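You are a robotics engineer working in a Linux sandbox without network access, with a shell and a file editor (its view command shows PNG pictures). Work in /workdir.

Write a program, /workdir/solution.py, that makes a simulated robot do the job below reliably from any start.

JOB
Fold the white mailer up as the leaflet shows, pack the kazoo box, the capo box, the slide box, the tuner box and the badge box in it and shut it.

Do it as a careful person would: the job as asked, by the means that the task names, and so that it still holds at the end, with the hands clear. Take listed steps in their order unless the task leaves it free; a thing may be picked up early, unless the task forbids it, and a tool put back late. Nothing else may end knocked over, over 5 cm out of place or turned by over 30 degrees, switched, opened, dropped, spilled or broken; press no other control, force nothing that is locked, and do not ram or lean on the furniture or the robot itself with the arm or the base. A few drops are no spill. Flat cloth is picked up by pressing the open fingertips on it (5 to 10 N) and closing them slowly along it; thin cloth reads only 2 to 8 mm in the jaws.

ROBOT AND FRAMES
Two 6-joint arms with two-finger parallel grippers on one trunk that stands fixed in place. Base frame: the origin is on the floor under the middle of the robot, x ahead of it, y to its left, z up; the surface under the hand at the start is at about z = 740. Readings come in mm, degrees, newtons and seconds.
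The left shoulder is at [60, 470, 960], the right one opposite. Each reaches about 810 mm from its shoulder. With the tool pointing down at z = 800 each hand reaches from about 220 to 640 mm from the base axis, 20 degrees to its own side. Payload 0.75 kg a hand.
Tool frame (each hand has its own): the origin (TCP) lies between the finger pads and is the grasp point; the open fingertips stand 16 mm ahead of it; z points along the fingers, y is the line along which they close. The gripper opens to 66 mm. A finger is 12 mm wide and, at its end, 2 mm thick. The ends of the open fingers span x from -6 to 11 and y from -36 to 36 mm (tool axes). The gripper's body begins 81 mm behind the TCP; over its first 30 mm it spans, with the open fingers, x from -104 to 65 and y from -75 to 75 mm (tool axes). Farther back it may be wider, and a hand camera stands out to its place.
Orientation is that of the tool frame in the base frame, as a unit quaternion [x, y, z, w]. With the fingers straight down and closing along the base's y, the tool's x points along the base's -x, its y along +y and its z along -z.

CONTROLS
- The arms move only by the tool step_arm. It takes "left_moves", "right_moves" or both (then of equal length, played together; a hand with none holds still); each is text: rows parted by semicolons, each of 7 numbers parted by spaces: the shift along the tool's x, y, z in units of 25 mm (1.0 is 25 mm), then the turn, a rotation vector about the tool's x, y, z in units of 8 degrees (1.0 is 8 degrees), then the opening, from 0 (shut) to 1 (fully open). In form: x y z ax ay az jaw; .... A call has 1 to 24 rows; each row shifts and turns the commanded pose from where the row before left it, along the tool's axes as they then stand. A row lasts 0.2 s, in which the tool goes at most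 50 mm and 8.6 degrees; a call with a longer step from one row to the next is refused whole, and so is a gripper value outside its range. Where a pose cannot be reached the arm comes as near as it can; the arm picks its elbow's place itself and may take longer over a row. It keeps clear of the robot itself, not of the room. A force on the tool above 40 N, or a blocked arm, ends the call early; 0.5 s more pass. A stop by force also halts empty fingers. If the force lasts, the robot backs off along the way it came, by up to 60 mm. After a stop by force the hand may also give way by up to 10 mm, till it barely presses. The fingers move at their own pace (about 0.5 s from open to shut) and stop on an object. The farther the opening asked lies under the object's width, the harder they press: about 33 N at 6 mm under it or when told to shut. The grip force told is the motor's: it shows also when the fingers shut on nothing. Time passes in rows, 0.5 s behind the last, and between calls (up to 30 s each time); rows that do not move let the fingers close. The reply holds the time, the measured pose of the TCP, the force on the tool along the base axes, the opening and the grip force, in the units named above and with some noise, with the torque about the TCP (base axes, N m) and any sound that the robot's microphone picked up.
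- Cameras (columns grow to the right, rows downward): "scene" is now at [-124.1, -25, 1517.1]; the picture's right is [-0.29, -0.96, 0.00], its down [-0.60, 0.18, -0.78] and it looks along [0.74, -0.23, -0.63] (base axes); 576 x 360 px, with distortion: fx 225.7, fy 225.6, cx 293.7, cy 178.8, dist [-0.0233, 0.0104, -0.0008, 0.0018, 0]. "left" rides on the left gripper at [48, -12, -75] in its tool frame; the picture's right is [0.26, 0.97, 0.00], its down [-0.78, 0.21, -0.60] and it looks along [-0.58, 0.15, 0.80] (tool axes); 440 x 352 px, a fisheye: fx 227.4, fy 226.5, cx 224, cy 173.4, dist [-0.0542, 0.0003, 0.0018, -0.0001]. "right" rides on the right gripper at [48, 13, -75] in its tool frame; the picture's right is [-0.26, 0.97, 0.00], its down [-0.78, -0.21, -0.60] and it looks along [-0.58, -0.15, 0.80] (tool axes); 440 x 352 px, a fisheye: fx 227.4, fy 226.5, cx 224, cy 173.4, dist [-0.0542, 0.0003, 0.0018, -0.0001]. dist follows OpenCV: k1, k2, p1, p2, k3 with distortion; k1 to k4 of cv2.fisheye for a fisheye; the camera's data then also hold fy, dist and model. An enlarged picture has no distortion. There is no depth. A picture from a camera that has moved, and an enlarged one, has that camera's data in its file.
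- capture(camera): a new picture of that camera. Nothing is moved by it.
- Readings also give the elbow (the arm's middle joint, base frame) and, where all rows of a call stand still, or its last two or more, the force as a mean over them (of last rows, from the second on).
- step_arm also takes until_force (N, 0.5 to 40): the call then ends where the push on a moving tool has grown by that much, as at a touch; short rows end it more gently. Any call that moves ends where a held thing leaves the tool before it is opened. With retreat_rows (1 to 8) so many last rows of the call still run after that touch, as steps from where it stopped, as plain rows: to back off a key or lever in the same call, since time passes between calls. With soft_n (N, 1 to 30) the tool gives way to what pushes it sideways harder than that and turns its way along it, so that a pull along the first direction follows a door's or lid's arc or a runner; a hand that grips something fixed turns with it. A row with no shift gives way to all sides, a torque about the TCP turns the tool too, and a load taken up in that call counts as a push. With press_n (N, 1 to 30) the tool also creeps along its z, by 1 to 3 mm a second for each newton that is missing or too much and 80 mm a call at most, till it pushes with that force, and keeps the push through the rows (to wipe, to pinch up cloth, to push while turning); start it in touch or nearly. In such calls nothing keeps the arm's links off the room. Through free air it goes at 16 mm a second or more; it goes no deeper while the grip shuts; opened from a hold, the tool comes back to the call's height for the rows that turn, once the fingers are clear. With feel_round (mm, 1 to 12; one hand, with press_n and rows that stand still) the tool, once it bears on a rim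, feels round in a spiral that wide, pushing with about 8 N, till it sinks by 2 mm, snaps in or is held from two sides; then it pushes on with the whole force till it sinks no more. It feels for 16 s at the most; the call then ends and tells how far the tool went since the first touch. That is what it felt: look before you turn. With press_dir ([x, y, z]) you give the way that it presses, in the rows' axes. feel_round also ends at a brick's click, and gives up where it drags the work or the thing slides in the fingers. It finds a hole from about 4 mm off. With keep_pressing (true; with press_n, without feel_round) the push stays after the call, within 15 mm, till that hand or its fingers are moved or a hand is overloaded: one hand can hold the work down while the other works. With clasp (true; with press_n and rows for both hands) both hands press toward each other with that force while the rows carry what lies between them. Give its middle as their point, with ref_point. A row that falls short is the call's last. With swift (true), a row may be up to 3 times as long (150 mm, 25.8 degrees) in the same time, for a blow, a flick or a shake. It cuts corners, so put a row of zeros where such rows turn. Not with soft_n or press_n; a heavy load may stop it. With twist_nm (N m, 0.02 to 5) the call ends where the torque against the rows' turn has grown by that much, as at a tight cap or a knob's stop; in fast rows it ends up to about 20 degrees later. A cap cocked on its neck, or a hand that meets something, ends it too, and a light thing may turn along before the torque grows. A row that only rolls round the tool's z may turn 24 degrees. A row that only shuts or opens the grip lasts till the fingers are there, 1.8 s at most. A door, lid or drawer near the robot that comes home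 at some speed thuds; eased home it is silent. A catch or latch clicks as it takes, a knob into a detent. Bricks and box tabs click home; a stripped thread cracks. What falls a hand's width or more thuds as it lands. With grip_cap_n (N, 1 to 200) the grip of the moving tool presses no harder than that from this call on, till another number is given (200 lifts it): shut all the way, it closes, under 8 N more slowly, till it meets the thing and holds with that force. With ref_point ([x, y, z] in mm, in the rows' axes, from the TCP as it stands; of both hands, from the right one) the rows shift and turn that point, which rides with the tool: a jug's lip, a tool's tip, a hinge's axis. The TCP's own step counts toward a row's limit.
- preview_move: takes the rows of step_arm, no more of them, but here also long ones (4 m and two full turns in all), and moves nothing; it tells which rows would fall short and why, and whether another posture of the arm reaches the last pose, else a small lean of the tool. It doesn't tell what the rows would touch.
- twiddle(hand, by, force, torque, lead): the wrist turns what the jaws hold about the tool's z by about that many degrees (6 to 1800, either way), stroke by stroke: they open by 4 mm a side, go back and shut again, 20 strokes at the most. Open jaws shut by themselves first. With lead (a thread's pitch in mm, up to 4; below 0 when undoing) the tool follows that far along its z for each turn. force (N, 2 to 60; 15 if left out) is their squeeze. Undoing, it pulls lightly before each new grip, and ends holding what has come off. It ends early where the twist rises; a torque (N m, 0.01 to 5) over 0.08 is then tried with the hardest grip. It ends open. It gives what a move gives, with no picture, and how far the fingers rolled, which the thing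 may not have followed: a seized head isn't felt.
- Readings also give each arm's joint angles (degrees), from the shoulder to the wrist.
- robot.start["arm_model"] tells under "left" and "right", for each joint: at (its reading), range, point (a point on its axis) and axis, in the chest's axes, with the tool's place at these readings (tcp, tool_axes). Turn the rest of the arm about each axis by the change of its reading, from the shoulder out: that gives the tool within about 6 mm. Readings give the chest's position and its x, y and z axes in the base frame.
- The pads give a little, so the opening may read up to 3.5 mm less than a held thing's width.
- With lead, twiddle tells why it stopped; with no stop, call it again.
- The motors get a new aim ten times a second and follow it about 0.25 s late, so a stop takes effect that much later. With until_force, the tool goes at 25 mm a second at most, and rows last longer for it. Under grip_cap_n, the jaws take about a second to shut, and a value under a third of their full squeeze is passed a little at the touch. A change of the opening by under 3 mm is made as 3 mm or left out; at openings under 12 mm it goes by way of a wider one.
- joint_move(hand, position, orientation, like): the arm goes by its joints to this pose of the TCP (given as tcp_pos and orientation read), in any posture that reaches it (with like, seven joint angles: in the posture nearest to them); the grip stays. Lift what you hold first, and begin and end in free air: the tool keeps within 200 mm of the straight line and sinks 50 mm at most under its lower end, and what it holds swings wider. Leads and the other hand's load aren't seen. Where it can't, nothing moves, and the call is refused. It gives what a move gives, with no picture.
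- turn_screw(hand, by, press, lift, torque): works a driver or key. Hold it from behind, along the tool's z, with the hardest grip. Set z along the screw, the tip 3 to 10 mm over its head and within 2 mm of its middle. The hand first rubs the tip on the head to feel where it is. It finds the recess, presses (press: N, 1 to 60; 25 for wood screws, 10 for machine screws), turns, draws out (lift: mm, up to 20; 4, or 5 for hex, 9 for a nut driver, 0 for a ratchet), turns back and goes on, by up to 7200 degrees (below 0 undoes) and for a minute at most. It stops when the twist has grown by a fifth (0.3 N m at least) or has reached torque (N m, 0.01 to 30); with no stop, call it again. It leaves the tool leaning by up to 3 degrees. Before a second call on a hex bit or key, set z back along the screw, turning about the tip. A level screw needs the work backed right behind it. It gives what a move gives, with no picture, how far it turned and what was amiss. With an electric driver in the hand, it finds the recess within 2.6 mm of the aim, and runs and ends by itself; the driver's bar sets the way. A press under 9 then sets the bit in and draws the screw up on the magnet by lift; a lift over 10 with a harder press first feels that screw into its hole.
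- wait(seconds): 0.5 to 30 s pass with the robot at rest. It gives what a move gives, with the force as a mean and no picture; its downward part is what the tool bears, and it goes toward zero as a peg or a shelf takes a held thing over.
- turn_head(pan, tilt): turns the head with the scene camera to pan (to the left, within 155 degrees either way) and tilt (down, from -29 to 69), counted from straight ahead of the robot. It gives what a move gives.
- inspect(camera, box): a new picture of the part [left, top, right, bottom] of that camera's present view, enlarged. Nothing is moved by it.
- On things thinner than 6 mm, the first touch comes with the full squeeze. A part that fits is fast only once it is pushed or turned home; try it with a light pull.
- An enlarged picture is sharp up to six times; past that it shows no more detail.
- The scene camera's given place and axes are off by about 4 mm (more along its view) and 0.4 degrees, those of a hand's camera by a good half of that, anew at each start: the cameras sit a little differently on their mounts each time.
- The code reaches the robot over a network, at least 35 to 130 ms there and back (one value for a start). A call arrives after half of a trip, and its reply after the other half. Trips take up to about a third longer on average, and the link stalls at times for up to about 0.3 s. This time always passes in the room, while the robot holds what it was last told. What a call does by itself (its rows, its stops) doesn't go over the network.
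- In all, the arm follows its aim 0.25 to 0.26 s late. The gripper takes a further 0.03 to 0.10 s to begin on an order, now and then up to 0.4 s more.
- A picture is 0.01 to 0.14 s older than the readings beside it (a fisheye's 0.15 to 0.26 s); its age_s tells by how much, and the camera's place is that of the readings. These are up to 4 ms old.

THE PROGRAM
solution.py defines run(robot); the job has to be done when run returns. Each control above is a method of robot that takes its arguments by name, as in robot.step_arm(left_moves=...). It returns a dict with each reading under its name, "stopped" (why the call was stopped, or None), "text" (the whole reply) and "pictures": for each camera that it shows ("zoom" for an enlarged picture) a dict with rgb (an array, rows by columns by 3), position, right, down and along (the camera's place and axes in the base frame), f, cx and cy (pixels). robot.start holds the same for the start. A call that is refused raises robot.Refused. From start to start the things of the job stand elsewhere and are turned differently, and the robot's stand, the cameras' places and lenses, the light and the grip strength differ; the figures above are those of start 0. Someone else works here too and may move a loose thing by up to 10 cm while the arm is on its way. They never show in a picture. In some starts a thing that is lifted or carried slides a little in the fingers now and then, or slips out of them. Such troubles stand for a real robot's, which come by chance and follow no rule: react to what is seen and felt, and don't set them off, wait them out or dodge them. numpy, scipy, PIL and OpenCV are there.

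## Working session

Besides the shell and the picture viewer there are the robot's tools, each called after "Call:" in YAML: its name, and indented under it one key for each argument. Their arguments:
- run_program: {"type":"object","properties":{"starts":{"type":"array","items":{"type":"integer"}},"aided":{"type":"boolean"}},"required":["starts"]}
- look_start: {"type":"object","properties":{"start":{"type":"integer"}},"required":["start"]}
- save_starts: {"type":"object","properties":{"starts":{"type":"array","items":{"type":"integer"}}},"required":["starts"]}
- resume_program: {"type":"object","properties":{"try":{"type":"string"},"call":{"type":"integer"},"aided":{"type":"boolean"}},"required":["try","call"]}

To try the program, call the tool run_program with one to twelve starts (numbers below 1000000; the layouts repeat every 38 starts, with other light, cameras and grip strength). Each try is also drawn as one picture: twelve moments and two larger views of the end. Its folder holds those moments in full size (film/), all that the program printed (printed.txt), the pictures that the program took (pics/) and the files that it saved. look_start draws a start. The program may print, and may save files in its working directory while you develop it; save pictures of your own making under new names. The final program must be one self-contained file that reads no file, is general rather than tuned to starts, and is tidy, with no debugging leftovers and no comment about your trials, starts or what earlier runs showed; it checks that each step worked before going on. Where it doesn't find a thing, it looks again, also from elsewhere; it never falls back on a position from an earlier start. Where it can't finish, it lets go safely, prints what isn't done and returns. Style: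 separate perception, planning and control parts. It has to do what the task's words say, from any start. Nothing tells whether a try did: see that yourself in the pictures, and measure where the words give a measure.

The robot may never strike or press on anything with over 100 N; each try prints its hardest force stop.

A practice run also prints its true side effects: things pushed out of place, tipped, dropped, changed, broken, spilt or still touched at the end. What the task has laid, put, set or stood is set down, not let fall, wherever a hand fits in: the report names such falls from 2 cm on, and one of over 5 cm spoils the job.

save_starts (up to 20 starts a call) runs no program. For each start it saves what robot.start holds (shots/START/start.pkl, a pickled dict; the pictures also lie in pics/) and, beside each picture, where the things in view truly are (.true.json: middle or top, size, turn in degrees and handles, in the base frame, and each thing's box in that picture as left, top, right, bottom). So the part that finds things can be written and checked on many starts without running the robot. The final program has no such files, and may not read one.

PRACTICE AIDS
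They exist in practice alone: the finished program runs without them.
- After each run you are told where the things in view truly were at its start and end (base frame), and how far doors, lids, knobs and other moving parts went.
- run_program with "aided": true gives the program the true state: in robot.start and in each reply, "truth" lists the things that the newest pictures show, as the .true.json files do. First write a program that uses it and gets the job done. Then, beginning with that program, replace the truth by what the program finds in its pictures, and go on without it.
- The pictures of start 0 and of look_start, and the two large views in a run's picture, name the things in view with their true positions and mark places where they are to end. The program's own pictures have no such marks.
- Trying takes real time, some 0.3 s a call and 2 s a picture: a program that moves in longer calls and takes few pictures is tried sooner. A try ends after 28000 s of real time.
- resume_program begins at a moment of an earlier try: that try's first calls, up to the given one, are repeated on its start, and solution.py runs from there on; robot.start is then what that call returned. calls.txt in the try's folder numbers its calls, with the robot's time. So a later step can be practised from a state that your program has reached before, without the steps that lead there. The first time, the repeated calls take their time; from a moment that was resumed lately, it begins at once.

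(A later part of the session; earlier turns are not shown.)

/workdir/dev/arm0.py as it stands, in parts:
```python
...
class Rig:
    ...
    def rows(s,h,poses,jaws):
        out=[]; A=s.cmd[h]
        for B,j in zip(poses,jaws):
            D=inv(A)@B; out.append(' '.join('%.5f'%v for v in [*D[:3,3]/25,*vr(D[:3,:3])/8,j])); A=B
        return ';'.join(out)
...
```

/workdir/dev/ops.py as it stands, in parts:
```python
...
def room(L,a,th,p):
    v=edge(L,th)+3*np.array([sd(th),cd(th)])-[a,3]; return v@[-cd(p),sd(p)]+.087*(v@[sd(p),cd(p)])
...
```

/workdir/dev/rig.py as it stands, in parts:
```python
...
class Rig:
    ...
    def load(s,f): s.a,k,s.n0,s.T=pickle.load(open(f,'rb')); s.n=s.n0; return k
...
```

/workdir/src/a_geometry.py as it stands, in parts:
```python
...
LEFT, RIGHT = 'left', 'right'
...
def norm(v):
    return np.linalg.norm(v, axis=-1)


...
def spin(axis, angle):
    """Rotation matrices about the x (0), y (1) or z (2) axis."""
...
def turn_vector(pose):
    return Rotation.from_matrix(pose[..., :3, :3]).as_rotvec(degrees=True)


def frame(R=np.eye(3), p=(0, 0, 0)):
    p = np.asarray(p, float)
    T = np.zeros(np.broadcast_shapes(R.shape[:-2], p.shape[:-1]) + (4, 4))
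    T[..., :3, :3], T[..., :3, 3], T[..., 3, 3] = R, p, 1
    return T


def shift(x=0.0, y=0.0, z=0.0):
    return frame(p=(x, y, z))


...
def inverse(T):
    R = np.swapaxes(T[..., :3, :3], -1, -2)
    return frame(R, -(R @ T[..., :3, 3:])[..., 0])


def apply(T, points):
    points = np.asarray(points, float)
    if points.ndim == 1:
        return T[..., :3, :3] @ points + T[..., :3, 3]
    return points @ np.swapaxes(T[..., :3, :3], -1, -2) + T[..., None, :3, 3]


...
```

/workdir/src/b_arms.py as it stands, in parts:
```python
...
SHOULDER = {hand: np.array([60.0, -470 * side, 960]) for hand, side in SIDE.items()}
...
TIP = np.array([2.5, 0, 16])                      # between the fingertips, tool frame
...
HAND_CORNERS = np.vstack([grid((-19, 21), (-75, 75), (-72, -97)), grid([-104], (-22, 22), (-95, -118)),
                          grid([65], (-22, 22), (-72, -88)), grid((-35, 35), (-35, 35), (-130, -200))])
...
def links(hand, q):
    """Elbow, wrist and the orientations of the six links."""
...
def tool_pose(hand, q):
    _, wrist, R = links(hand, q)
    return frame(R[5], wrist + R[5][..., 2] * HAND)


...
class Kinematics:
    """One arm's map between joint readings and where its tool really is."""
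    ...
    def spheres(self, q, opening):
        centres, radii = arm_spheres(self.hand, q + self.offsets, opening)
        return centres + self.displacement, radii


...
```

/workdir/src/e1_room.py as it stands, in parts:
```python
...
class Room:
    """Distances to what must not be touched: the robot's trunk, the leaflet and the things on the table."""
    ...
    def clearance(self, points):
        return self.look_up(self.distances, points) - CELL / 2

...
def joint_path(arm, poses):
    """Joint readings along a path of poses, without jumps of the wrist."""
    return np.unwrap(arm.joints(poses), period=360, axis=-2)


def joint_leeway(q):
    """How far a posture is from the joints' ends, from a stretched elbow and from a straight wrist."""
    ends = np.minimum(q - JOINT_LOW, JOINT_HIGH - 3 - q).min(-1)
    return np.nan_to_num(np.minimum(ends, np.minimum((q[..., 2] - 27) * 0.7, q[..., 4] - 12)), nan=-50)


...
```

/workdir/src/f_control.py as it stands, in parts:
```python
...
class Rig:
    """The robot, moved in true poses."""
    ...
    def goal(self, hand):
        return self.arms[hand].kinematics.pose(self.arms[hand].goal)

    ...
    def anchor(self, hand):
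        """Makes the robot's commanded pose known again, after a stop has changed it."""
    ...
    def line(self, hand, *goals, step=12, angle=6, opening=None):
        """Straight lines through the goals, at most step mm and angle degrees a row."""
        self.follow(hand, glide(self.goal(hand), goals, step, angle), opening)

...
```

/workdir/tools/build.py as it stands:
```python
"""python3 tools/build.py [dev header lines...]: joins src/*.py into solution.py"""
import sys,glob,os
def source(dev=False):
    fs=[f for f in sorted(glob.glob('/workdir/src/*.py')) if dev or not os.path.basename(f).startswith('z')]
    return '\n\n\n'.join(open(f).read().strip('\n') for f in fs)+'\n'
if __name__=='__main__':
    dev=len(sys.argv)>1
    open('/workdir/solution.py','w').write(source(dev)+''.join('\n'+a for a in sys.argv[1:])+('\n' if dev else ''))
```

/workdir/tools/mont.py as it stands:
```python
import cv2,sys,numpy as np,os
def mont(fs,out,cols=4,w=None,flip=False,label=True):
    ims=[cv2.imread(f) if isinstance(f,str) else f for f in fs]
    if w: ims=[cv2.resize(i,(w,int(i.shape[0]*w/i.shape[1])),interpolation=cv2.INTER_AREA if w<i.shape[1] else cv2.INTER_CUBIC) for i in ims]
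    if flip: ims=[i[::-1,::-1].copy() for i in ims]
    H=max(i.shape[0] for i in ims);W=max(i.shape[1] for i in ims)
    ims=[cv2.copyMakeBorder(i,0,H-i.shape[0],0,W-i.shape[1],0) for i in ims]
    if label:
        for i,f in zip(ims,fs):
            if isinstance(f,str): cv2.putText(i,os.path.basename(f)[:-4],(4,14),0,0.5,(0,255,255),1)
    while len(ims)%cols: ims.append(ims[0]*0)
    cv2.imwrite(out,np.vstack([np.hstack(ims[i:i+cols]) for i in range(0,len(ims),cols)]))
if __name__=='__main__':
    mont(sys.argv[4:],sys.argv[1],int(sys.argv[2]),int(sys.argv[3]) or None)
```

Call:
run_program:
  starts: [6,11,21,24]

```text
start 6: the program crashed; ended at 60 s after 33 calls; force stops 0; side effects: none; picture: runs/060_start6/film.png
truly, at the start (base frame, mm): white mailer middle [302.0, -416.0, 741.0], turned 156.0 degrees; kazoo box middle [217.0, 66.0, 760.0], turned 102.0 degrees; white mailer inside top [301.0, -418.0, 743.0], turned 156.0 degrees; capo box middle [289.0, 77.0, 759.0], turned 95.0 degrees; slide box middle [361.0, 88.0, 761.0], turned 104.0 degrees; tuner box middle [444.0, 56.0, 760.0], turned 96.0 degrees; badge box middle [430.0, 143.0, 758.0], turned 103.0 degrees; white mailer front wall middle [350.0, -308.0, 741.0], turned to -0.0 degrees (shut 90.0, open 0.0); order board middle [333.0, 84.0, 744.0], turned 99.0 degrees; white mailer wall top middle [362.0, -281.0, 741.0], turned to -0.0 degrees (shut 90.0, open 0.0); white mailer inner wall middle [374.0, -254.0, 741.0], turned to 0.0 degrees (shut 90.0, open 0.0); white mailer left front ear middle [471.0, -363.0, 741.0], turned to -0.0 degrees (shut 90.0, open 0.0); white mailer right front ear middle [228.0, -255.0, 741.0], turned to -0.0 degrees (shut 90.0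, open 0.0); white mailer left side middle [423.0, -471.0, 741.0], turned to 0.0 degrees (shut 90.0, open 0.0); white mailer right side middle [180.0, -362.0, 741.0], turned to 0.0 degrees (shut 90.0, open 0.0); mailer leaflet middle [619.0, -315.0, 873.0], turned -74.0 degrees
truly, at the end (base frame, mm): white mailer middle [302.0, -416.0, 741.0], turned 156.0 degrees; kazoo box middle [217.0, 66.0, 760.0], turned 102.0 degrees; white mailer inside top [301.0, -418.0, 743.0], turned 156.0 degrees; capo box middle [289.0, 77.0, 759.0], turned 95.0 degrees; slide box middle [361.0, 88.0, 761.0], turned 104.0 degrees; tuner box middle [444.0, 56.0, 760.0], turned 96.0 degrees; badge box middle [430.0, 143.0, 758.0], turned 103.0 degrees; white mailer right side middle [180.0, -362.0, 741.0], turned to 0.0 degrees (shut 90.0, open 0.0); white mailer right front ear middle [228.0, -255.0, 741.0], turned to -0.0 degrees (shut 90.0, open 0.0); white mailer back wall middle [254.0, -524.0, 741.0], turned to -0.0 degrees (shut 90.0, open 0.0); white mailer front wall middle [350.0, -308.0, 741.0], turned to -0.0 degrees (shut 90.0, open 0.0); white mailer wall top middle [362.0, -281.0, 741.0], turned to -0.0 degrees (shut 90.0, open 0.0); white mailer lid middle [207.0, -628.0, 741.0], turned to -0.0 degrees (shut 90.0, open 0.0); white mailer inner wall middle [374.0, -254.0, 741.0], turned to 0.0 degrees (shut 90.0, open 0.0); white mailer left side middle [423.0, -471.0, 741.0], turned to 0.0 degrees (shut 90.0, open 0.0); white mailer left back ear middle [375.0, -578.0, 741.0], turned to 0.0 degrees (shut 90.0, open 0.0)
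truly, parts that move: white mailer front wall turns from 90 (shut) to 0 (open) degrees: -0 at the start, -0 to -0 on the way, -0 at the end; white mailer wall top turns from 90 (shut) to 0 (open) degrees: -0 at the start, -0 to -0 on the way, -0 at the end; white mailer inner wall turns from 90 (shut) to 0 (open) degrees: 0 at the start, 0 to 0 on the way, 0 at the end; white mailer left front ear turns from 90 (shut) to 0 (open) degrees: -0 at the start, -0 to -0 on the way, -0 at the end; white mailer right front ear turns from 90 (shut) to 0 (open) degrees: -0 at the start, -0 to -0 on the way, -0 at the end; white mailer left side turns from 90 (shut) to 0 (open) degrees: 0 at the start, 0 to 0 on the way, 0 at the end; white mailer right side turns from 90 (shut) to 0 (open) degrees: 0 at the start, 0 to 0 on the way, 0 at the end; white mailer back wall turns from 90 (shut) to 0 (open) degrees: -0 at the start, -0 to -0 on the way, -0 at the end
  STOP call 32 right hand out of reach, approached as far as the arm can: row 22 (row 22: the arm would meet the robot's body; short by 5.0 mm and 6.0 degrees)
Traceback (most recent call last):
  File "solution.py", line 1095, in stage_a
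    c = w.calibrate(h); out[h] = c.x, c.views, [s.shot.picture['call'] for s in c.sightings]
  File "solution.py", line 1067, in calibrate
    self.travel(hand, arm.kinematics.pose(q), FULL_OPENING)
    ~~~~~~~~~~~^^^^^^^^^^^^^^^^^^^^^^^^^^^^^^^^^^^^^^^^^^^^
  File "solution.py", line 1029, in travel
    self.rig.play({hand: path}, None if opening is None else {hand: opening})
    ~~~~~~~~~~~~~^^^^^^^^^^^^^^^^^^^^^^^^^^^^^^^^^^^^^^^^^^^^^^^^^^^^^^^^^^^^
  File "solution.py", line 942, in play
    raise Setback(trouble[:90])
<run_path>.Setback: out of reach

start 11: the program crashed; ended at 241 s after 123 calls; force stops 0; side effects: none; picture: runs/060_start11/film.png
truly, at the start (base frame, mm): white mailer middle [455.0, -205.0, 741.0], turned 173.0 degrees; kazoo box middle [346.0, 184.0, 760.0], turned 80.0 degrees; white mailer inside top [455.0, -206.0, 743.0], turned 173.0 degrees; capo box middle [417.0, 167.0, 759.0], turned 72.0 degrees; slide box middle [488.0, 149.0, 761.0], turned 82.0 degrees; tuner box middle [553.0, 89.0, 760.0], turned 74.0 degrees; badge box middle [573.0, 174.0, 758.0], turned 81.0 degrees; white mailer right side middle [323.0, -188.0, 741.0], turned to 0.0 degrees (shut 90.0, open 0.0); white mailer right front ear middle [338.0, -71.0, 741.0], turned to -0.0 degrees (shut 90.0, open 0.0); order board middle [461.0, 156.0, 744.0], turned 77.0 degrees; white mailer front wall middle [470.0, -87.0, 741.0], turned to -0.0 degrees (shut 90.0, open 0.0); white mailer right back ear middle [309.0, -304.0, 741.0], turned to 0.0 degrees (shut 90.0, open 0.0); white mailer wall top middle [474.0, -58.0, 741.0], turned to -0.0 degrees (shut 90.0, open 0.0); white mailer inner wall middle [478.0, -28.0, 741.0], turned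 to -0.0 degrees (shut 90.0, open 0.0); white mailer back wall middle [441.0, -322.0, 741.0], turned to -0.0 degrees (shut 90.0, open 0.0); white mailer left side middle [588.0, -221.0, 741.0], turned to 0.0 degrees (shut 90.0, open 0.0)
truly, at the end (base frame, mm): white mailer middle [455.0, -205.0, 741.0], turned 173.0 degrees; kazoo box middle [346.0, 184.0, 760.0], turned 80.0 degrees; white mailer inside top [455.0, -206.0, 743.0], turned 173.0 degrees; capo box middle [417.0, 167.0, 759.0], turned 72.0 degrees; slide box middle [488.0, 149.0, 761.0], turned 82.0 degrees; tuner box middle [553.0, 89.0, 760.0], turned 74.0 degrees; badge box middle [573.0, 174.0, 758.0], turned 81.0 degrees; white mailer right lid wing middle [304.0, -422.0, 741.0], turned to 0.0 degrees (shut 90.0, open 0.0); white mailer lid flap middle [413.0, -542.0, 741.0], turned to 0.0 degrees (shut 90.0, open 0.0); white mailer lid middle [426.0, -434.0, 741.0], turned to 0.0 degrees (shut 90.0, open 0.0); white mailer right back ear middle [309.0, -304.0, 741.0], turned to 0.0 degrees (shut 90.0, open 0.0); white mailer back wall middle [441.0, -322.0, 741.0], turned to -0.0 degrees (shut 90.0, open 0.0); white mailer left lid wing middle [548.0, -453.0, 741.0], turned to 0.0 degrees (shut 90.0, open 0.0)
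truly, parts that move: white mailer right side turns from 90 (shut) to 0 (open) degrees: 0 at the start, 0 to 0 on the way, 0 at the end; white mailer right front ear turns from 90 (shut) to 0 (open) degrees: -0 at the start, -0 to -0 on the way, -0 at the end; white mailer front wall turns from 90 (shut) to 0 (open) degrees: -0 at the start, -0 to -0 on the way, -0 at the end; white mailer right back ear turns from 90 (shut) to 0 (open) degrees: 0 at the start, 0 to 0 on the way, 0 at the end; white mailer wall top turns from 90 (shut) to 0 (open) degrees: -0 at the start, -0 to -0 on the way, -0 at the end; white mailer inner wall turns from 90 (shut) to 0 (open) degrees: -0 at the start, -0 to -0 on the way, -0 at the end; white mailer back wall turns from 90 (shut) to 0 (open) degrees: -0 at the start, -0 to -0 on the way, -0 at the end; white mailer left side turns from 90 (shut) to 0 (open) degrees: 0 at the start, 0 to 0 on the way, 0 at the end
right 14 0.31 [-1.  -0.2  0.3  4.4  0.1  2.6 -2.1 -3.1  1.2  0.8  0.7 -4.6 -0.1 -0.1 -0.1  0.5]
left 14 0.38 [ -0.7  -0.4  -0.3   1.4  -0.1   1.6 -11.8   2.6  -2.6  -0.9   0.8   1.3  -0.2   0.3   0.2   0.3]
Traceback (most recent call last):
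  File "solution.py", line 1107, in stage_a
    pickle.dump(out, open('a.pkl', 'wb')); print('calls', DEV['n'], w.rig.reply['t'])
    ~~~~~~~~~~~^^^^^^^^^^^^^^^^^^^^^^^^^^
_pickle.PicklingError: Can't pickle <class '<run_path>.Survey'>: import of module '<run_path>' failed

start 21: the program crashed; ended at 33 s after 19 calls; force stops 0; side effects: none; picture: runs/060_start21/film.png
truly, at the start (base frame, mm): white mailer middle [374.0, -350.0, 741.0], turned 154.0 degrees; kazoo box middle [401.0, 201.0, 760.0], turned 9.0 degrees; white mailer inside top [373.0, -352.0, 743.0], turned 154.0 degrees; capo box middle [408.0, 129.0, 759.0], turned 2.0 degrees; slide box middle [415.0, 56.0, 761.0], turned 11.0 degrees; tuner box middle [379.0, -25.0, 760.0], turned 3.0 degrees; badge box middle [467.0, -16.0, 758.0], turned 10.0 degrees; order board middle [412.0, 84.0, 744.0], turned 6.0 degrees; white mailer right front ear middle [305.0, -186.0, 741.0], turned to -0.0 degrees (shut 90.0, open 0.0); white mailer front wall middle [425.0, -244.0, 741.0], turned to -0.0 degrees (shut 90.0, open 0.0); white mailer wall top middle [438.0, -217.0, 741.0], turned to -0.0 degrees (shut 90.0, open 0.0); white mailer inner wall middle [451.0, -190.0, 741.0], turned to -0.0 degrees (shut 90.0, open 0.0); white mailer right side middle [254.0, -292.0, 741.0], turned to 0.0 degrees (shut 90.0, open 0.0); orange cloth middle [607.0, 144.0, 757.0], its own corners [[582.0, 241.0, 741.0], [616.0, 168.0, 741.0], [694.0, 56.0, 741.0], [521.0, 135.0, 741.0]], 29% lying open; white mailer left front ear middle [545.0, -302.0, 741.0], turned to -0.0 degrees (shut 90.0, open 0.0); mailer leaflet middle [670.0, -249.0, 873.0], turned -88.0 degrees
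truly, at the end (base frame, mm): white mailer middle [374.0, -350.0, 741.0], turned 154.0 degrees; kazoo box middle [401.0, 201.0, 760.0], turned 9.0 degrees; white mailer inside top [373.0, -352.0, 743.0], turned 154.0 degrees; capo box middle [408.0, 129.0, 759.0], turned 2.0 degrees; slide box middle [415.0, 56.0, 761.0], turned 11.0 degrees; tuner box middle [379.0, -25.0, 760.0], turned 3.0 degrees; badge box middle [467.0, -16.0, 758.0], turned 10.0 degrees; white mailer right back ear middle [203.0, -398.0, 741.0], turned to 0.0 degrees (shut 90.0, open 0.0); white mailer right side middle [254.0, -292.0, 741.0], turned to 0.0 degrees (shut 90.0, open 0.0); white mailer back wall middle [322.0, -457.0, 741.0], turned to -0.0 degrees (shut 90.0, open 0.0); white mailer lid middle [273.0, -558.0, 741.0], turned to 0.0 degrees (shut 90.0, open 0.0); white mailer lid flap middle [226.0, -656.0, 741.0], turned to 0.0 degrees (shut 90.0, open 0.0); white mailer right front ear middle [305.0, -186.0, 741.0], turned to -0.0 degrees (shut 90.0, open 0.0); white mailer left lid wing middle [382.0, -615.0, 741.0], turned to 0.0 degrees (shut 90.0, open 0.0); white mailer left back ear middle [442.0, -514.0, 741.0], turned to 0.0 degrees (shut 90.0, open 0.0); white mailer front wall middle [425.0, -244.0, 741.0], turned to -0.0 degrees (shut 90.0, open 0.0)
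truly, parts that move: white mailer right front ear turns from 90 (shut) to 0 (open) degrees: -0 at the start, -0 to -0 on the way, -0 at the end; white mailer front wall turns from 90 (shut) to 0 (open) degrees: -0 at the start, -0 to -0 on the way, -0 at the end; white mailer wall top turns from 90 (shut) to 0 (open) degrees: -0 at the start, -0 to -0 on the way, -0 at the end; white mailer inner wall turns from 90 (shut) to 0 (open) degrees: -0 at the start, -0 to -0 on the way, -0 at the end; white mailer right side turns from 90 (shut) to 0 (open) degrees: 0 at the start, 0 to 0 on the way, 0 at the end; white mailer left front ear turns from 90 (shut) to 0 (open) degrees: -0 at the start, -0 to -0 on the way, -0 at the end; white mailer left side turns from 90 (shut) to 0 (open) degrees: 0 at the start, 0 to 0 on the way, 0 at the end; white mailer right back ear turns from 90 (shut) to 0 (open) degrees: 0 at the start, 0 to 0 on the way, 0 at the end
  STOP call 18 right hand out of reach, approached as far as the arm can: row 14 (row 14: the arm would meet the robot's body; short by 12.0 mm and 2.0 degrees)
Traceback (most recent call last):
  File "solution.py", line 1095, in stage_a
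    c = w.calibrate(h); out[h] = c.x, c.views, [s.shot.picture['call'] for s in c.sightings]
  File "solution.py", line 1067, in calibrate
    self.travel(hand, arm.kinematics.pose(q), FULL_OPENING)
    ~~~~~~~~~~~^^^^^^^^^^^^^^^^^^^^^^^^^^^^^^^^^^^^^^^^^^^^
  File "solution.py", line 1029, in travel
    self.rig.play({hand: path}, None if opening is None else {hand: opening})
    ~~~~~~~~~~~~~^^^^^^^^^^^^^^^^^^^^^^^^^^^^^^^^^^^^^^^^^^^^^^^^^^^^^^^^^^^^
  File "solution.py", line 942, in play
    raise Setback(trouble[:90])
<run_path>.Setback: out of reach

start 24: the program crashed; ended at 96 s after 51 calls; force stops 0; side effects: none; picture: runs/060_start24/film.png
truly, at the start (base frame, mm): white mailer middle [394.0, -132.0, 741.0], turned -165.0 degrees; kazoo box middle [549.0, 202.0, 760.0], turned -100.0 degrees; white mailer inside top [395.0, -134.0, 743.0], turned -165.0 degrees; capo box middle [478.0, 219.0, 759.0], turned -107.0 degrees; slide box middle [407.0, 236.0, 761.0], turned -98.0 degrees; tuner box middle [342.0, 297.0, 760.0], turned -106.0 degrees; badge box middle [322.0, 211.0, 758.0], turned -99.0 degrees; white mailer front wall middle [364.0, -18.0, 741.0], turned to -0.0 degrees (shut 90.0, open 0.0); order board middle [434.0, 230.0, 744.0], turned -103.0 degrees; white mailer wall top middle [357.0, 11.0, 741.0], turned to -0.0 degrees (shut 90.0, open 0.0); white mailer inner wall middle [349.0, 39.0, 741.0], turned to -0.0 degrees (shut 90.0, open 0.0); white mailer right front ear middle [236.0, -52.0, 741.0], turned to -0.0 degrees (shut 90.0, open 0.0); white mailer right side middle [265.0, -166.0, 741.0], turned to 0.0 degrees (shut 90.0, open 0.0); white mailer left front ear middle [493.0, 15.0, 741.0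], turned to -0.0 degrees (shut 90.0, open 0.0); white mailer left side middle [523.0, -99.0, 741.0], turned to 0.0 degrees (shut 90.0, open 0.0); white mailer back wall middle [424.0, -247.0, 741.0], turned to -0.0 degrees (shut 90.0, open 0.0)
truly, at the end (base frame, mm): white mailer middle [394.0, -132.0, 741.0], turned -165.0 degrees; kazoo box middle [549.0, 202.0, 760.0], turned -100.0 degrees; white mailer inside top [395.0, -134.0, 743.0], turned -165.0 degrees; capo box middle [478.0, 219.0, 759.0], turned -107.0 degrees; slide box middle [407.0, 236.0, 761.0], turned -98.0 degrees; tuner box middle [342.0, 297.0, 760.0], turned -106.0 degrees; badge box middle [322.0, 211.0, 758.0], turned -99.0 degrees; white mailer right lid wing middle [335.0, -390.0, 741.0], turned to 0.0 degrees (shut 90.0, open 0.0); white mailer right back ear middle [295.0, -280.0, 741.0], turned to 0.0 degrees (shut 90.0, open 0.0); white mailer lid flap middle [480.0, -461.0, 741.0], turned to 0.0 degrees (shut 90.0, open 0.0); white mailer lid middle [453.0, -356.0, 741.0], turned to 0.0 degrees (shut 90.0, open 0.0); white mailer back wall middle [424.0, -247.0, 741.0], turned to -0.0 degrees (shut 90.0, open 0.0); white mailer right side middle [265.0, -166.0, 741.0], turned to 0.0 degrees (shut 90.0, open 0.0); white mailer left lid wing middle [572.0, -328.0, 741.0], turned to 0.0 degrees (shut 90.0, open 0.0); white mailer left back ear middle [553.0, -212.0, 741.0], turned to 0.0 degrees (shut 90.0, open 0.0); white mailer right front ear middle [236.0, -52.0, 741.0], turned to -0.0 degrees (shut 90.0, open 0.0)
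truly, parts that move: white mailer front wall turns from 90 (shut) to 0 (open) degrees: -0 at the start, -0 to -0 on the way, -0 at the end; white mailer wall top turns from 90 (shut) to 0 (open) degrees: -0 at the start, -0 to -0 on the way, -0 at the end; white mailer inner wall turns from 90 (shut) to 0 (open) degrees: -0 at the start, -0 to -0 on the way, -0 at the end; white mailer right front ear turns from 90 (shut) to 0 (open) degrees: -0 at the start, -0 to -0 on the way, -0 at the end; white mailer right side turns from 90 (shut) to 0 (open) degrees: 0 at the start, 0 to 0 on the way, 0 at the end; white mailer left front ear turns from 90 (shut) to 0 (open) degrees: -0 at the start, -0 to -0 on the way, -0 at the end; white mailer left side turns from 90 (shut) to 0 (open) degrees: 0 at the start, 0 to 0 on the way, 0 at the end; white mailer back wall turns from 90 (shut) to 0 (open) degrees: -0 at the start, -0 to -0 on the way, -0 at the end
  STOP call 50 right hand out of reach, approached as far as the arm can: row 4 (row 4: the arm would meet the robot's body; short by 11.0 mm and 0.0 degrees)
Traceback (most recent call last):
  File "solution.py", line 1095, in stage_a
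    c = w.calibrate(h); out[h] = c.x, c.views, [s.shot.picture['call'] for s in c.sightings]
  File "solution.py", line 1067, in calibrate
    self.travel(hand, arm.kinematics.pose(q), FULL_OPENING)
    ~~~~~~~~~~~^^^^^^^^^^^^^^^^^^^^^^^^^^^^^^^^^^^^^^^^^^^^
  File "solution.py", line 1029, in travel
    self.rig.play({hand: path}, None if opening is None else {hand: opening})
    ~~~~~~~~~~~~~^^^^^^^^^^^^^^^^^^^^^^^^^^^^^^^^^^^^^^^^^^^^^^^^^^^^^^^^^^^^
  File "solution.py", line 942, in play
    raise Setback(trouble[:90])
<run_path>.Setback: out of reach
```

```bash
cd /workdir; cat > /tmp/probe.py <<'E'
def run(robot):
    rig=Rig(robot); rng=np.random.default_rng(1); out=[]; h=RIGHT; k=Kinematics(h)
    rig.anchor(h); rig.line(h,shift(-60,-300,0)@rig.goal(h),step=40); q0=rig.arms[h].sent; room=Room(); shown=0
    while len(out)<420:
        t=spin(2,rng.uniform(-180,180)); R=t@spin(0,rng.uniform(0,60))@t.T@spin(2,rng.uniform(-180,180))@spin(1,180)
        p=np.array([380,rng.uniform(-750,50),rng.choice([rng.uniform(745,800),rng.uniform(800,1000)])]); T=frame(R,p-R@TIP)
        P=np.array([shift(-d,0,0)@T for d in np.arange(0,300,2.)]); Q=joint_path(k,P)
        c,r=k.spheres(Q,66); fr=(room.clearance(c)-r).min(1); n=np.argmax((fr<-25)|(joint_leeway(Q)<0)) or len(Q)-1
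        if joint_leeway(Q[0])<0 or fr[0]<30 or n<30 or apply(T,HAND_CORNERS)[:,2].min()<745: continue
        a=np.linspace(q0,Q[0],9)[1:]; b=Q[np.linspace(max(n-48,1),n,16).astype(int)]; L=np.vstack([q0,a,b]); TT=tool_pose(h,L); rows=[]
        for A,B in zip(TT,TT[1:]):
            D=inverse(A)@B; rows.append(' '.join('%.4f'%v for v in (*D[:3,3]/25,*turn_vector(D)/8,1)))
        try: r=robot.preview_move(right_moves=';'.join(rows))
        except robot.Refused as e: continue
        out.append((L[1:],r['text']))
        if 'body' in r['text'] and shown<1: print(r['text'][:600]); shown+=1
    pickle.dump(out,open('probe.pkl','wb'))
E
python3 tools/build.py "$(cat /tmp/probe.py)"
```

```text
(no output)
```

Call:
run_program:
  starts: [24]

```text
start 24: the program ran to its end; ended at 32 s after 422 calls; force stops 0; side effects: none; picture: runs/061_start24/film.png
truly, at the start (base frame, mm): white mailer middle [394.0, -132.0, 741.0], turned -165.0 degrees; kazoo box middle [549.0, 202.0, 760.0], turned -100.0 degrees; white mailer inside top [395.0, -134.0, 743.0], turned -165.0 degrees; capo box middle [478.0, 219.0, 759.0], turned -107.0 degrees; slide box middle [407.0, 236.0, 761.0], turned -98.0 degrees; tuner box middle [342.0, 297.0, 760.0], turned -106.0 degrees; badge box middle [322.0, 211.0, 758.0], turned -99.0 degrees; white mailer front wall middle [364.0, -18.0, 741.0], turned to -0.0 degrees (shut 90.0, open 0.0); order board middle [434.0, 230.0, 744.0], turned -103.0 degrees; white mailer wall top middle [357.0, 11.0, 741.0], turned to -0.0 degrees (shut 90.0, open 0.0); white mailer inner wall middle [349.0, 39.0, 741.0], turned to -0.0 degrees (shut 90.0, open 0.0); white mailer right front ear middle [236.0, -52.0,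 741.0], turned to -0.0 degrees (shut 90.0, open 0.0); white mailer right side middle [265.0, -166.0, 741.0], turned to 0.0 degrees (shut 90.0, open 0.0); white mailer left front ear middle [493.0, 15.0, 741.0], turned to -0.0 degrees (shut 90.0, open 0.0); white mailer left side middle [523.0, -99.0, 741.0], turned to 0.0 degrees (shut 90.0, open 0.0); white mailer back wall middle [424.0, -247.0, 741.0], turned to -0.0 degrees (shut 90.0, open 0.0)
truly, at the end (base frame, mm): white mailer middle [394.0, -132.0, 741.0], turned -165.0 degrees; kazoo box middle [549.0, 202.0, 760.0], turned -100.0 degrees; white mailer inside top [395.0, -134.0, 743.0], turned -165.0 degrees; capo box middle [478.0, 219.0, 759.0], turned -107.0 degrees; slide box middle [407.0, 236.0, 761.0], turned -98.0 degrees; tuner box middle [342.0, 297.0, 760.0], turned -106.0 degrees; badge box middle [322.0, 211.0, 758.0], turned -99.0 degrees; white mailer right lid wing middle [335.0, -390.0, 741.0], turned to 0.0 degrees (shut 90.0, open 0.0); order board middle [434.0, 230.0, 744.0], turned -103.0 degrees; white mailer right back ear middle [295.0, -280.0, 741.0], turned to 0.0 degrees (shut 90.0, open 0.0); white mailer lid middle [453.0, -356.0, 741.0], turned to 0.0 degrees (shut 90.0, open 0.0); white mailer back wall middle [424.0, -247.0, 741.0], turned to -0.0 degrees (shut 90.0, open 0.0); white mailer right side middle [265.0, -166.0, 741.0], turned to 0.0 degrees (shut 90.0, open 0.0); white mailer lid flap middle [480.0, -461.0, 741.0], turned to 0.0 degrees (shut 90.0, open 0.0); white mailer inner wall middle [349.0, 39.0, 741.0], turned to -0.0 degrees (shut 90.0, open 0.0); white mailer wall top middle [357.0, 11.0, 741.0], turned to -0.0 degrees (shut 90.0, open 0.0)
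truly, parts that move: white mailer front wall turns from 90 (shut) to 0 (open) degrees: -0 at the start, -0 to -0 on the way, -0 at the end; white mailer wall top turns from 90 (shut) to 0 (open) degrees: -0 at the start, -0 to -0 on the way, -0 at the end; white mailer inner wall turns from 90 (shut) to 0 (open) degrees: -0 at the start, -0 to -0 on the way, -0 at the end; white mailer right front ear turns from 90 (shut) to 0 (open) degrees: -0 at the start, -0 to -0 on the way, -0 at the end; white mailer right side turns from 90 (shut) to 0 (open) degrees: 0 at the start, 0 to 0 on the way, 0 at the end; white mailer left front ear turns from 90 (shut) to 0 (open) degrees: -0 at the start, -0 to -0 on the way, -0 at the end; white mailer left side turns from 90 (shut) to 0 (open) degrees: 0 at the start, 0 to 0 on the way, 0 at the end; white mailer back wall turns from 90 (shut) to 0 (open) degrees: -0 at the start, -0 to -0 on the way, -0 at the end
right hand would fall short: row 9, 10, 11, 12, 13, 14, 15, 16, 17, 18, 19, 20, 21, 22, 23, 24 (row 9: the arm would meet the robot's body; short by 5.0 mm and 0.0 degrees; no clear posture reaches the last pose from here)
```

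```bash
cd /workdir/tools; cat > t4.py <<'E'
from S import *
D=pickle.load(open('/workdir/runs/061_start24/probe.pkl','rb')); k=Kinematics(RIGHT); room=Room(); rows=[]; why={}
for L,t in D:
    m=re.search(r'\(row (\d+): ([^;]*);',t)
    if not m: why['ok']=why.get('ok',0)+1; rows.append((L[-1],0)); continue
    why[m.group(2)]=why.get(m.group(2),0)+1
    if 'body' in m.group(2): n=int(m.group(1)); rows.append((L[n-1],n))
print(why)
im=np.full((700,1500,3),255,'u1'); F=[]
for q,n in rows:
    c,r=k.spheres(q,66); f=room.clearance(c)-r; i=f.argmin(); F.append((n,f[i],i,*c[i]))
F=np.array(F)
for nm,m in (('ok',F[:,0]==0),('<=9',(F[:,0]>0)&(F[:,0]<=9)),('>9',F[:,0]>9)): print(nm,m.sum(),np.percentile(F[m,1],[0,5,25,50,75,95,100]) if m.any() else '')
m=F[:,0]>9
for i in np.unique(F[m,2]): mm=m&(F[:,2]==i); print(int(i),mm.sum(),np.percentile(F[mm,1],[0,25,50,75,100]))
print(F[m&(F[:,1]>30)][:30])
E
python3 t4.py
```

```text
{'ok': 144, "the arm would meet the robot's body": 275, "the arm can't take that pose from this posture": 1}
ok 144 [-31.5 -28.5   6.5  56.5 101.5 141.5 165.6]
<=9 27 [-23.5 -18.5  -8.5   1.5  31.6  70.5 106.5]
>9 248 [-31.5 -17.8  -8.5  -3.5   2.5  81.5 131.5]
0 42 [-23.5 -13.5  -1.   60.2 121.5]
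1 9 [-7.5 -2.5 -2.5 -2.5  3.3]
2 17 [-12.5  -2.5  -2.5  -1.7   7.5]
3 11 [-26.5  -6.1  -5.7   1.   10.1]
4 38 [-28.5 -13.5  -3.5  66.5 131.5]
5 11 [-7.5 -7.5 -2.5  0.  42.5]
6 22 [-6.3 -2.5 -2.5  2.   7.5]
7 8 [-11.5 -11.5  -4.    0.2   5.4]
8 29 [-14.3 -10.5  -5.5  -4.3   3.7]
12 15 [-9.7 -7.5 -5.5 -4.9  8. ]
14 1 [-0.4 -0.4 -0.4 -0.4 -0.4]
16 24 [-31.5 -15.6 -11.5  -8.   23.5]
17 21 [-20.5  -5.5  -0.5   4.5  89.5]
[[  12.    81.5    4.   182.1 -387.7  927.3]
 [  22.    86.5    0.    88.6 -310.1  928.6]
 [  22.    36.5    0.    91.3 -650.5  879.7]
 [  24.    71.5    0.   126.2 -407.2  916.4]
 [  11.    39.5   17.   160.9 -556.4  907.4]
 [  15.   101.5    0.   171.3 -501.   945.7]
 [  19.    41.5    4.   100.5 -593.5  885.6]
 [  16.   131.5    4.   139.3 -755.4  973.7]
 [  14.    42.5    5.   236.3 -569.4  824.9]
 [  14.    71.5    4.   170.8 -408.2  915.1]
 [  17.    89.5   17.     7.1 -227.2  953.4]
 [  18.   121.5    0.   147.2 -463.4  963.7]
 [  12.    46.5    0.   146.3 -543.5  890.6]
 [  20.   116.5    4.   177.8 -376.8  961.8]
 [  22.    76.5    0.    66.4 -626.2  921. ]
 [  18.    86.5    0.   154.5 -370.   931. ]
 [  20.    41.5    0.   126.  -574.5  887.4]
 [  19.    61.5    0.   145.3 -654.4  906.9]
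 [  14.    86.5    4.   172.6 -464.8  928.1]
 [  14.    76.5    4.   176.1 -495.4  919.7]
 [  17.    71.5    0.   128.1 -546.3  914.7]
 [  24.   116.5    4.   142.5 -603.7  958.3]
 [  10.    56.5    0.   170.3 -644.4  899.5]
 [  11.    31.5    4.   171.5 -487.8  877.3]
 [  12.    76.5    0.   138.6 -436.6  918.3]
 [  22.    36.5    4.   113.  -358.5  880.5]
 [  24.   131.5    4.    92.1 -486.6  976.5]
 [  14.    51.5    4.   147.  -544.2  894.8]
 [  17.    91.5    4.    96.5 -525.2  936. ]
 [  24.    51.5    0.    49.7 -657.9  896.9]]
```

```bash
cd /workdir/tools; cat >> t4.py <<'E'
print('---')
G=[]
for q,n in rows:
    c,r=k.spheres(q,66); e,w,_=links(RIGHT,q); S0=SHOULDER[RIGHT]
    def seg(a,b): t=np.clip((c[:19]-a)@(b-a)/((b-a)@(b-a)),0,1); return (norm(c[:19]-a-t[:,None]*(b-a))-r[:19]).min()
    G.append((n,(room.clearance(c)-r).min(),seg(S0-130*Z,S0),seg(S0,e),q[1],q[2],q[4],(c[:,0]-r).min(),e[0]))
G=np.array(G); m=(G[:,0]>9)&(G[:,1]>11); print(G[m][np.argsort(-G[m,2])][:22]); m=(G[:,0]>0)&(G[:,0]<=9)&(G[:,1]>11); print(G[m])
E
python3 t4.py | sed -n '/---/,$p'
```

```text
---
[[  16.   131.5  220.8  187.3   -2.3  118.6   91.7  -39.4   50.4]
 [  17.    89.5  132.8  131.    -7.7  138.2   90.3  -64.2   53.2]
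 [  22.    76.5  124.3  119.1  -20.2  138.6   85.8  -22.2   70.1]
 [  22.    36.5  118.   118.   -24.6  150.8   48.9  -47.4   75.2]
 [  15.    14.8  112.5  134.7    9.3  150.4   26.5  126.5  166.5]
 [  12.    21.5  107.6  107.4  -15.4  145.2   69.     2.7   42.7]
 [  24.    51.5  105.6  105.6  -37.5  154.1   50.1  -15.1   92.4]
 [  11.    39.5  104.8  114.9   -5.3  152.8   36.4   47.2   87.2]
 [  19.    11.5  104.1  119.8    2.9  150.4   37.3   91.4  131.4]
 [  11.    31.5  102.4   81.9   -6.9  142.4   82.1   43.3   83.3]
 [  10.    56.5  101.8   99.   -12.2  148.8   78.6  -16.4   60.9]
 [  19.    11.5   97.6  120.9   -0.1  154.4   37.9   77.8  117.8]
 [  14.    42.5   88.8   96.1   -3.6  151.9   35.5   60.5  100.5]
 [  19.    41.5   80.    79.4  -24.3  150.    80.2  -25.4   68.2]
 [  14.    76.5   76.8   75.3  -38.   148.9   81.3  -96.8  -56.8]
 [  22.    86.5   72.5   72.5  -57.8  159.2   56.9   -3.7  145.2]
 [  18.    23.5   67.7   65.1   -9.7  171.6   58.    25.2   65.2]
 [  24.    71.5   67.6   49.1  -40.4  150.7   81.1 -110.2  -70.2]
 [  19.    61.5   65.9   67.8  -21.6  157.8   76.9  -33.     7. ]
 [  12.    81.5   63.    62.3  -57.4  164.3   75.3 -150.6 -110.6]
 [  17.    71.5   62.4   62.4  -40.3  150.3   84.7  -83.4  -43.4]
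 [  23.    76.5   61.8   59.2  -63.4  159.3   64.5    8.9  123.8]]
[[   9.   106.5  155.9  154.2  -31.9  147.6   66.6   -9.1   81.9]
 [   9.    16.5  110.2  131.5   14.3  138.    78.3  152.3  192.3]
 [   9.    56.5   18.5   18.4  -65.3  164.8   78.2 -167.6 -127.6]
 [   9.    16.5   89.2  100.1   -3.3  146.1   67.4   62.6  102.6]
 [   9.    36.8   16.2   16.1  -38.   159.6   72.5 -101.8  -61.8]
 [   9.    37.6   81.4   81.7  -12.7  148.8   74.    15.    55. ]
 [   9.    26.5   62.    62.2  -37.9  159.4   65.2 -100.8  -60.8]
 [   9.    76.5   44.4   42.9  -66.9  161.1   77.9 -192.3 -152.3]
 [   9.    41.5   25.1   25.1  -60.6  163.9   63.8 -171.5 -131.5]
 [   9.    16.5  128.2  120.4   -8.9  159.9   54.4  -16.7   56.7]
 [   9.    42.5  -17.8   -4.4  -61.3  171.6   79.5 -157.  -117. ]]
```

```bash
cd /workdir/tools; cat > t5.py <<'E'
from S import *
D=pickle.load(open('/workdir/runs/061_start24/probe.pkl','rb')); k=Kinematics(RIGHT); Q=[];Y_=[]
for L,t in D:
    m=re.search(r'\(row (\d+): ([^;]*);',t); n=int(m.group(1)) if m else 25
    if m and 'body' not in m.group(2) or n<=9: continue
    Q+=list(L[8:n-1]); Y_+=[0]*len(L[8:n-1])
    if n<25: Q.append(L[n-1]); Y_.append(1)
Q=np.array(Q);Y_=np.array(Y_); c,r=k.spheres(Q,66); c=c[:,:19]; r=r[:19]
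xm=(c[...,0]-r).min(1); ped=(np.hypot(c[...,0]-60,c[...,1]+470)-r).min(1)
plat=(np.hypot(np.maximum(c[...,0]-182,0),np.maximum(c[...,2]-836,0))-r).min(1)
m=(Y_==1)&(plat>6); o=np.argsort(-xm[m]); print(np.c_[xm,plat,ped,Q[:,2],Q[:,4]][m][o][:14])
for lo in range(120,170,10): mm=(Q[:,2]>lo)&(Q[:,2]<=lo+10)&(xm>186); print(lo,(mm&(Y_==0)).sum(),(mm&(Y_==1)).sum(),end=' | ')
print(); print(np.percentile(plat[(Y_==1)&(plat<12)],[5,25,50,75,90,95,100]))
E
python3 t5.py
```

```text
[[188.4   6.4 200.8 143.7  49.5]
 [172.    8.1 125.7 153.6  16.6]
 [158.9   9.8 106.5 138.9  77.2]
 [158.8  14.3 112.5 150.4  26.5]
 [155.6  11.8 104.1 150.4  37.3]
 [151.7  10.7  97.6 154.4  37.9]
 [150.    6.5 107.9 163.5  37.9]
 [146.4  10.2 108.4 161.3  59.2]
 [146.4  35.3  87.  142.4  82.1]
 [146.1   6.7 106.4 150.4  27.9]
 [142.4  42.4  88.8 151.9  35.5]
 [139.3  10.9 115.6 160.   14.7]
 [139.3  12.5 121.1 150.   26.9]
 [132.9  43.4 104.8 152.8  36.4]]
120 332 0 | 130 339 0 | 140 328 1 | 150 107 0 | 160 0 0 | 
[-13.9  -6.5  -4.4  -0.4   3.5   6.5  11.8]
```

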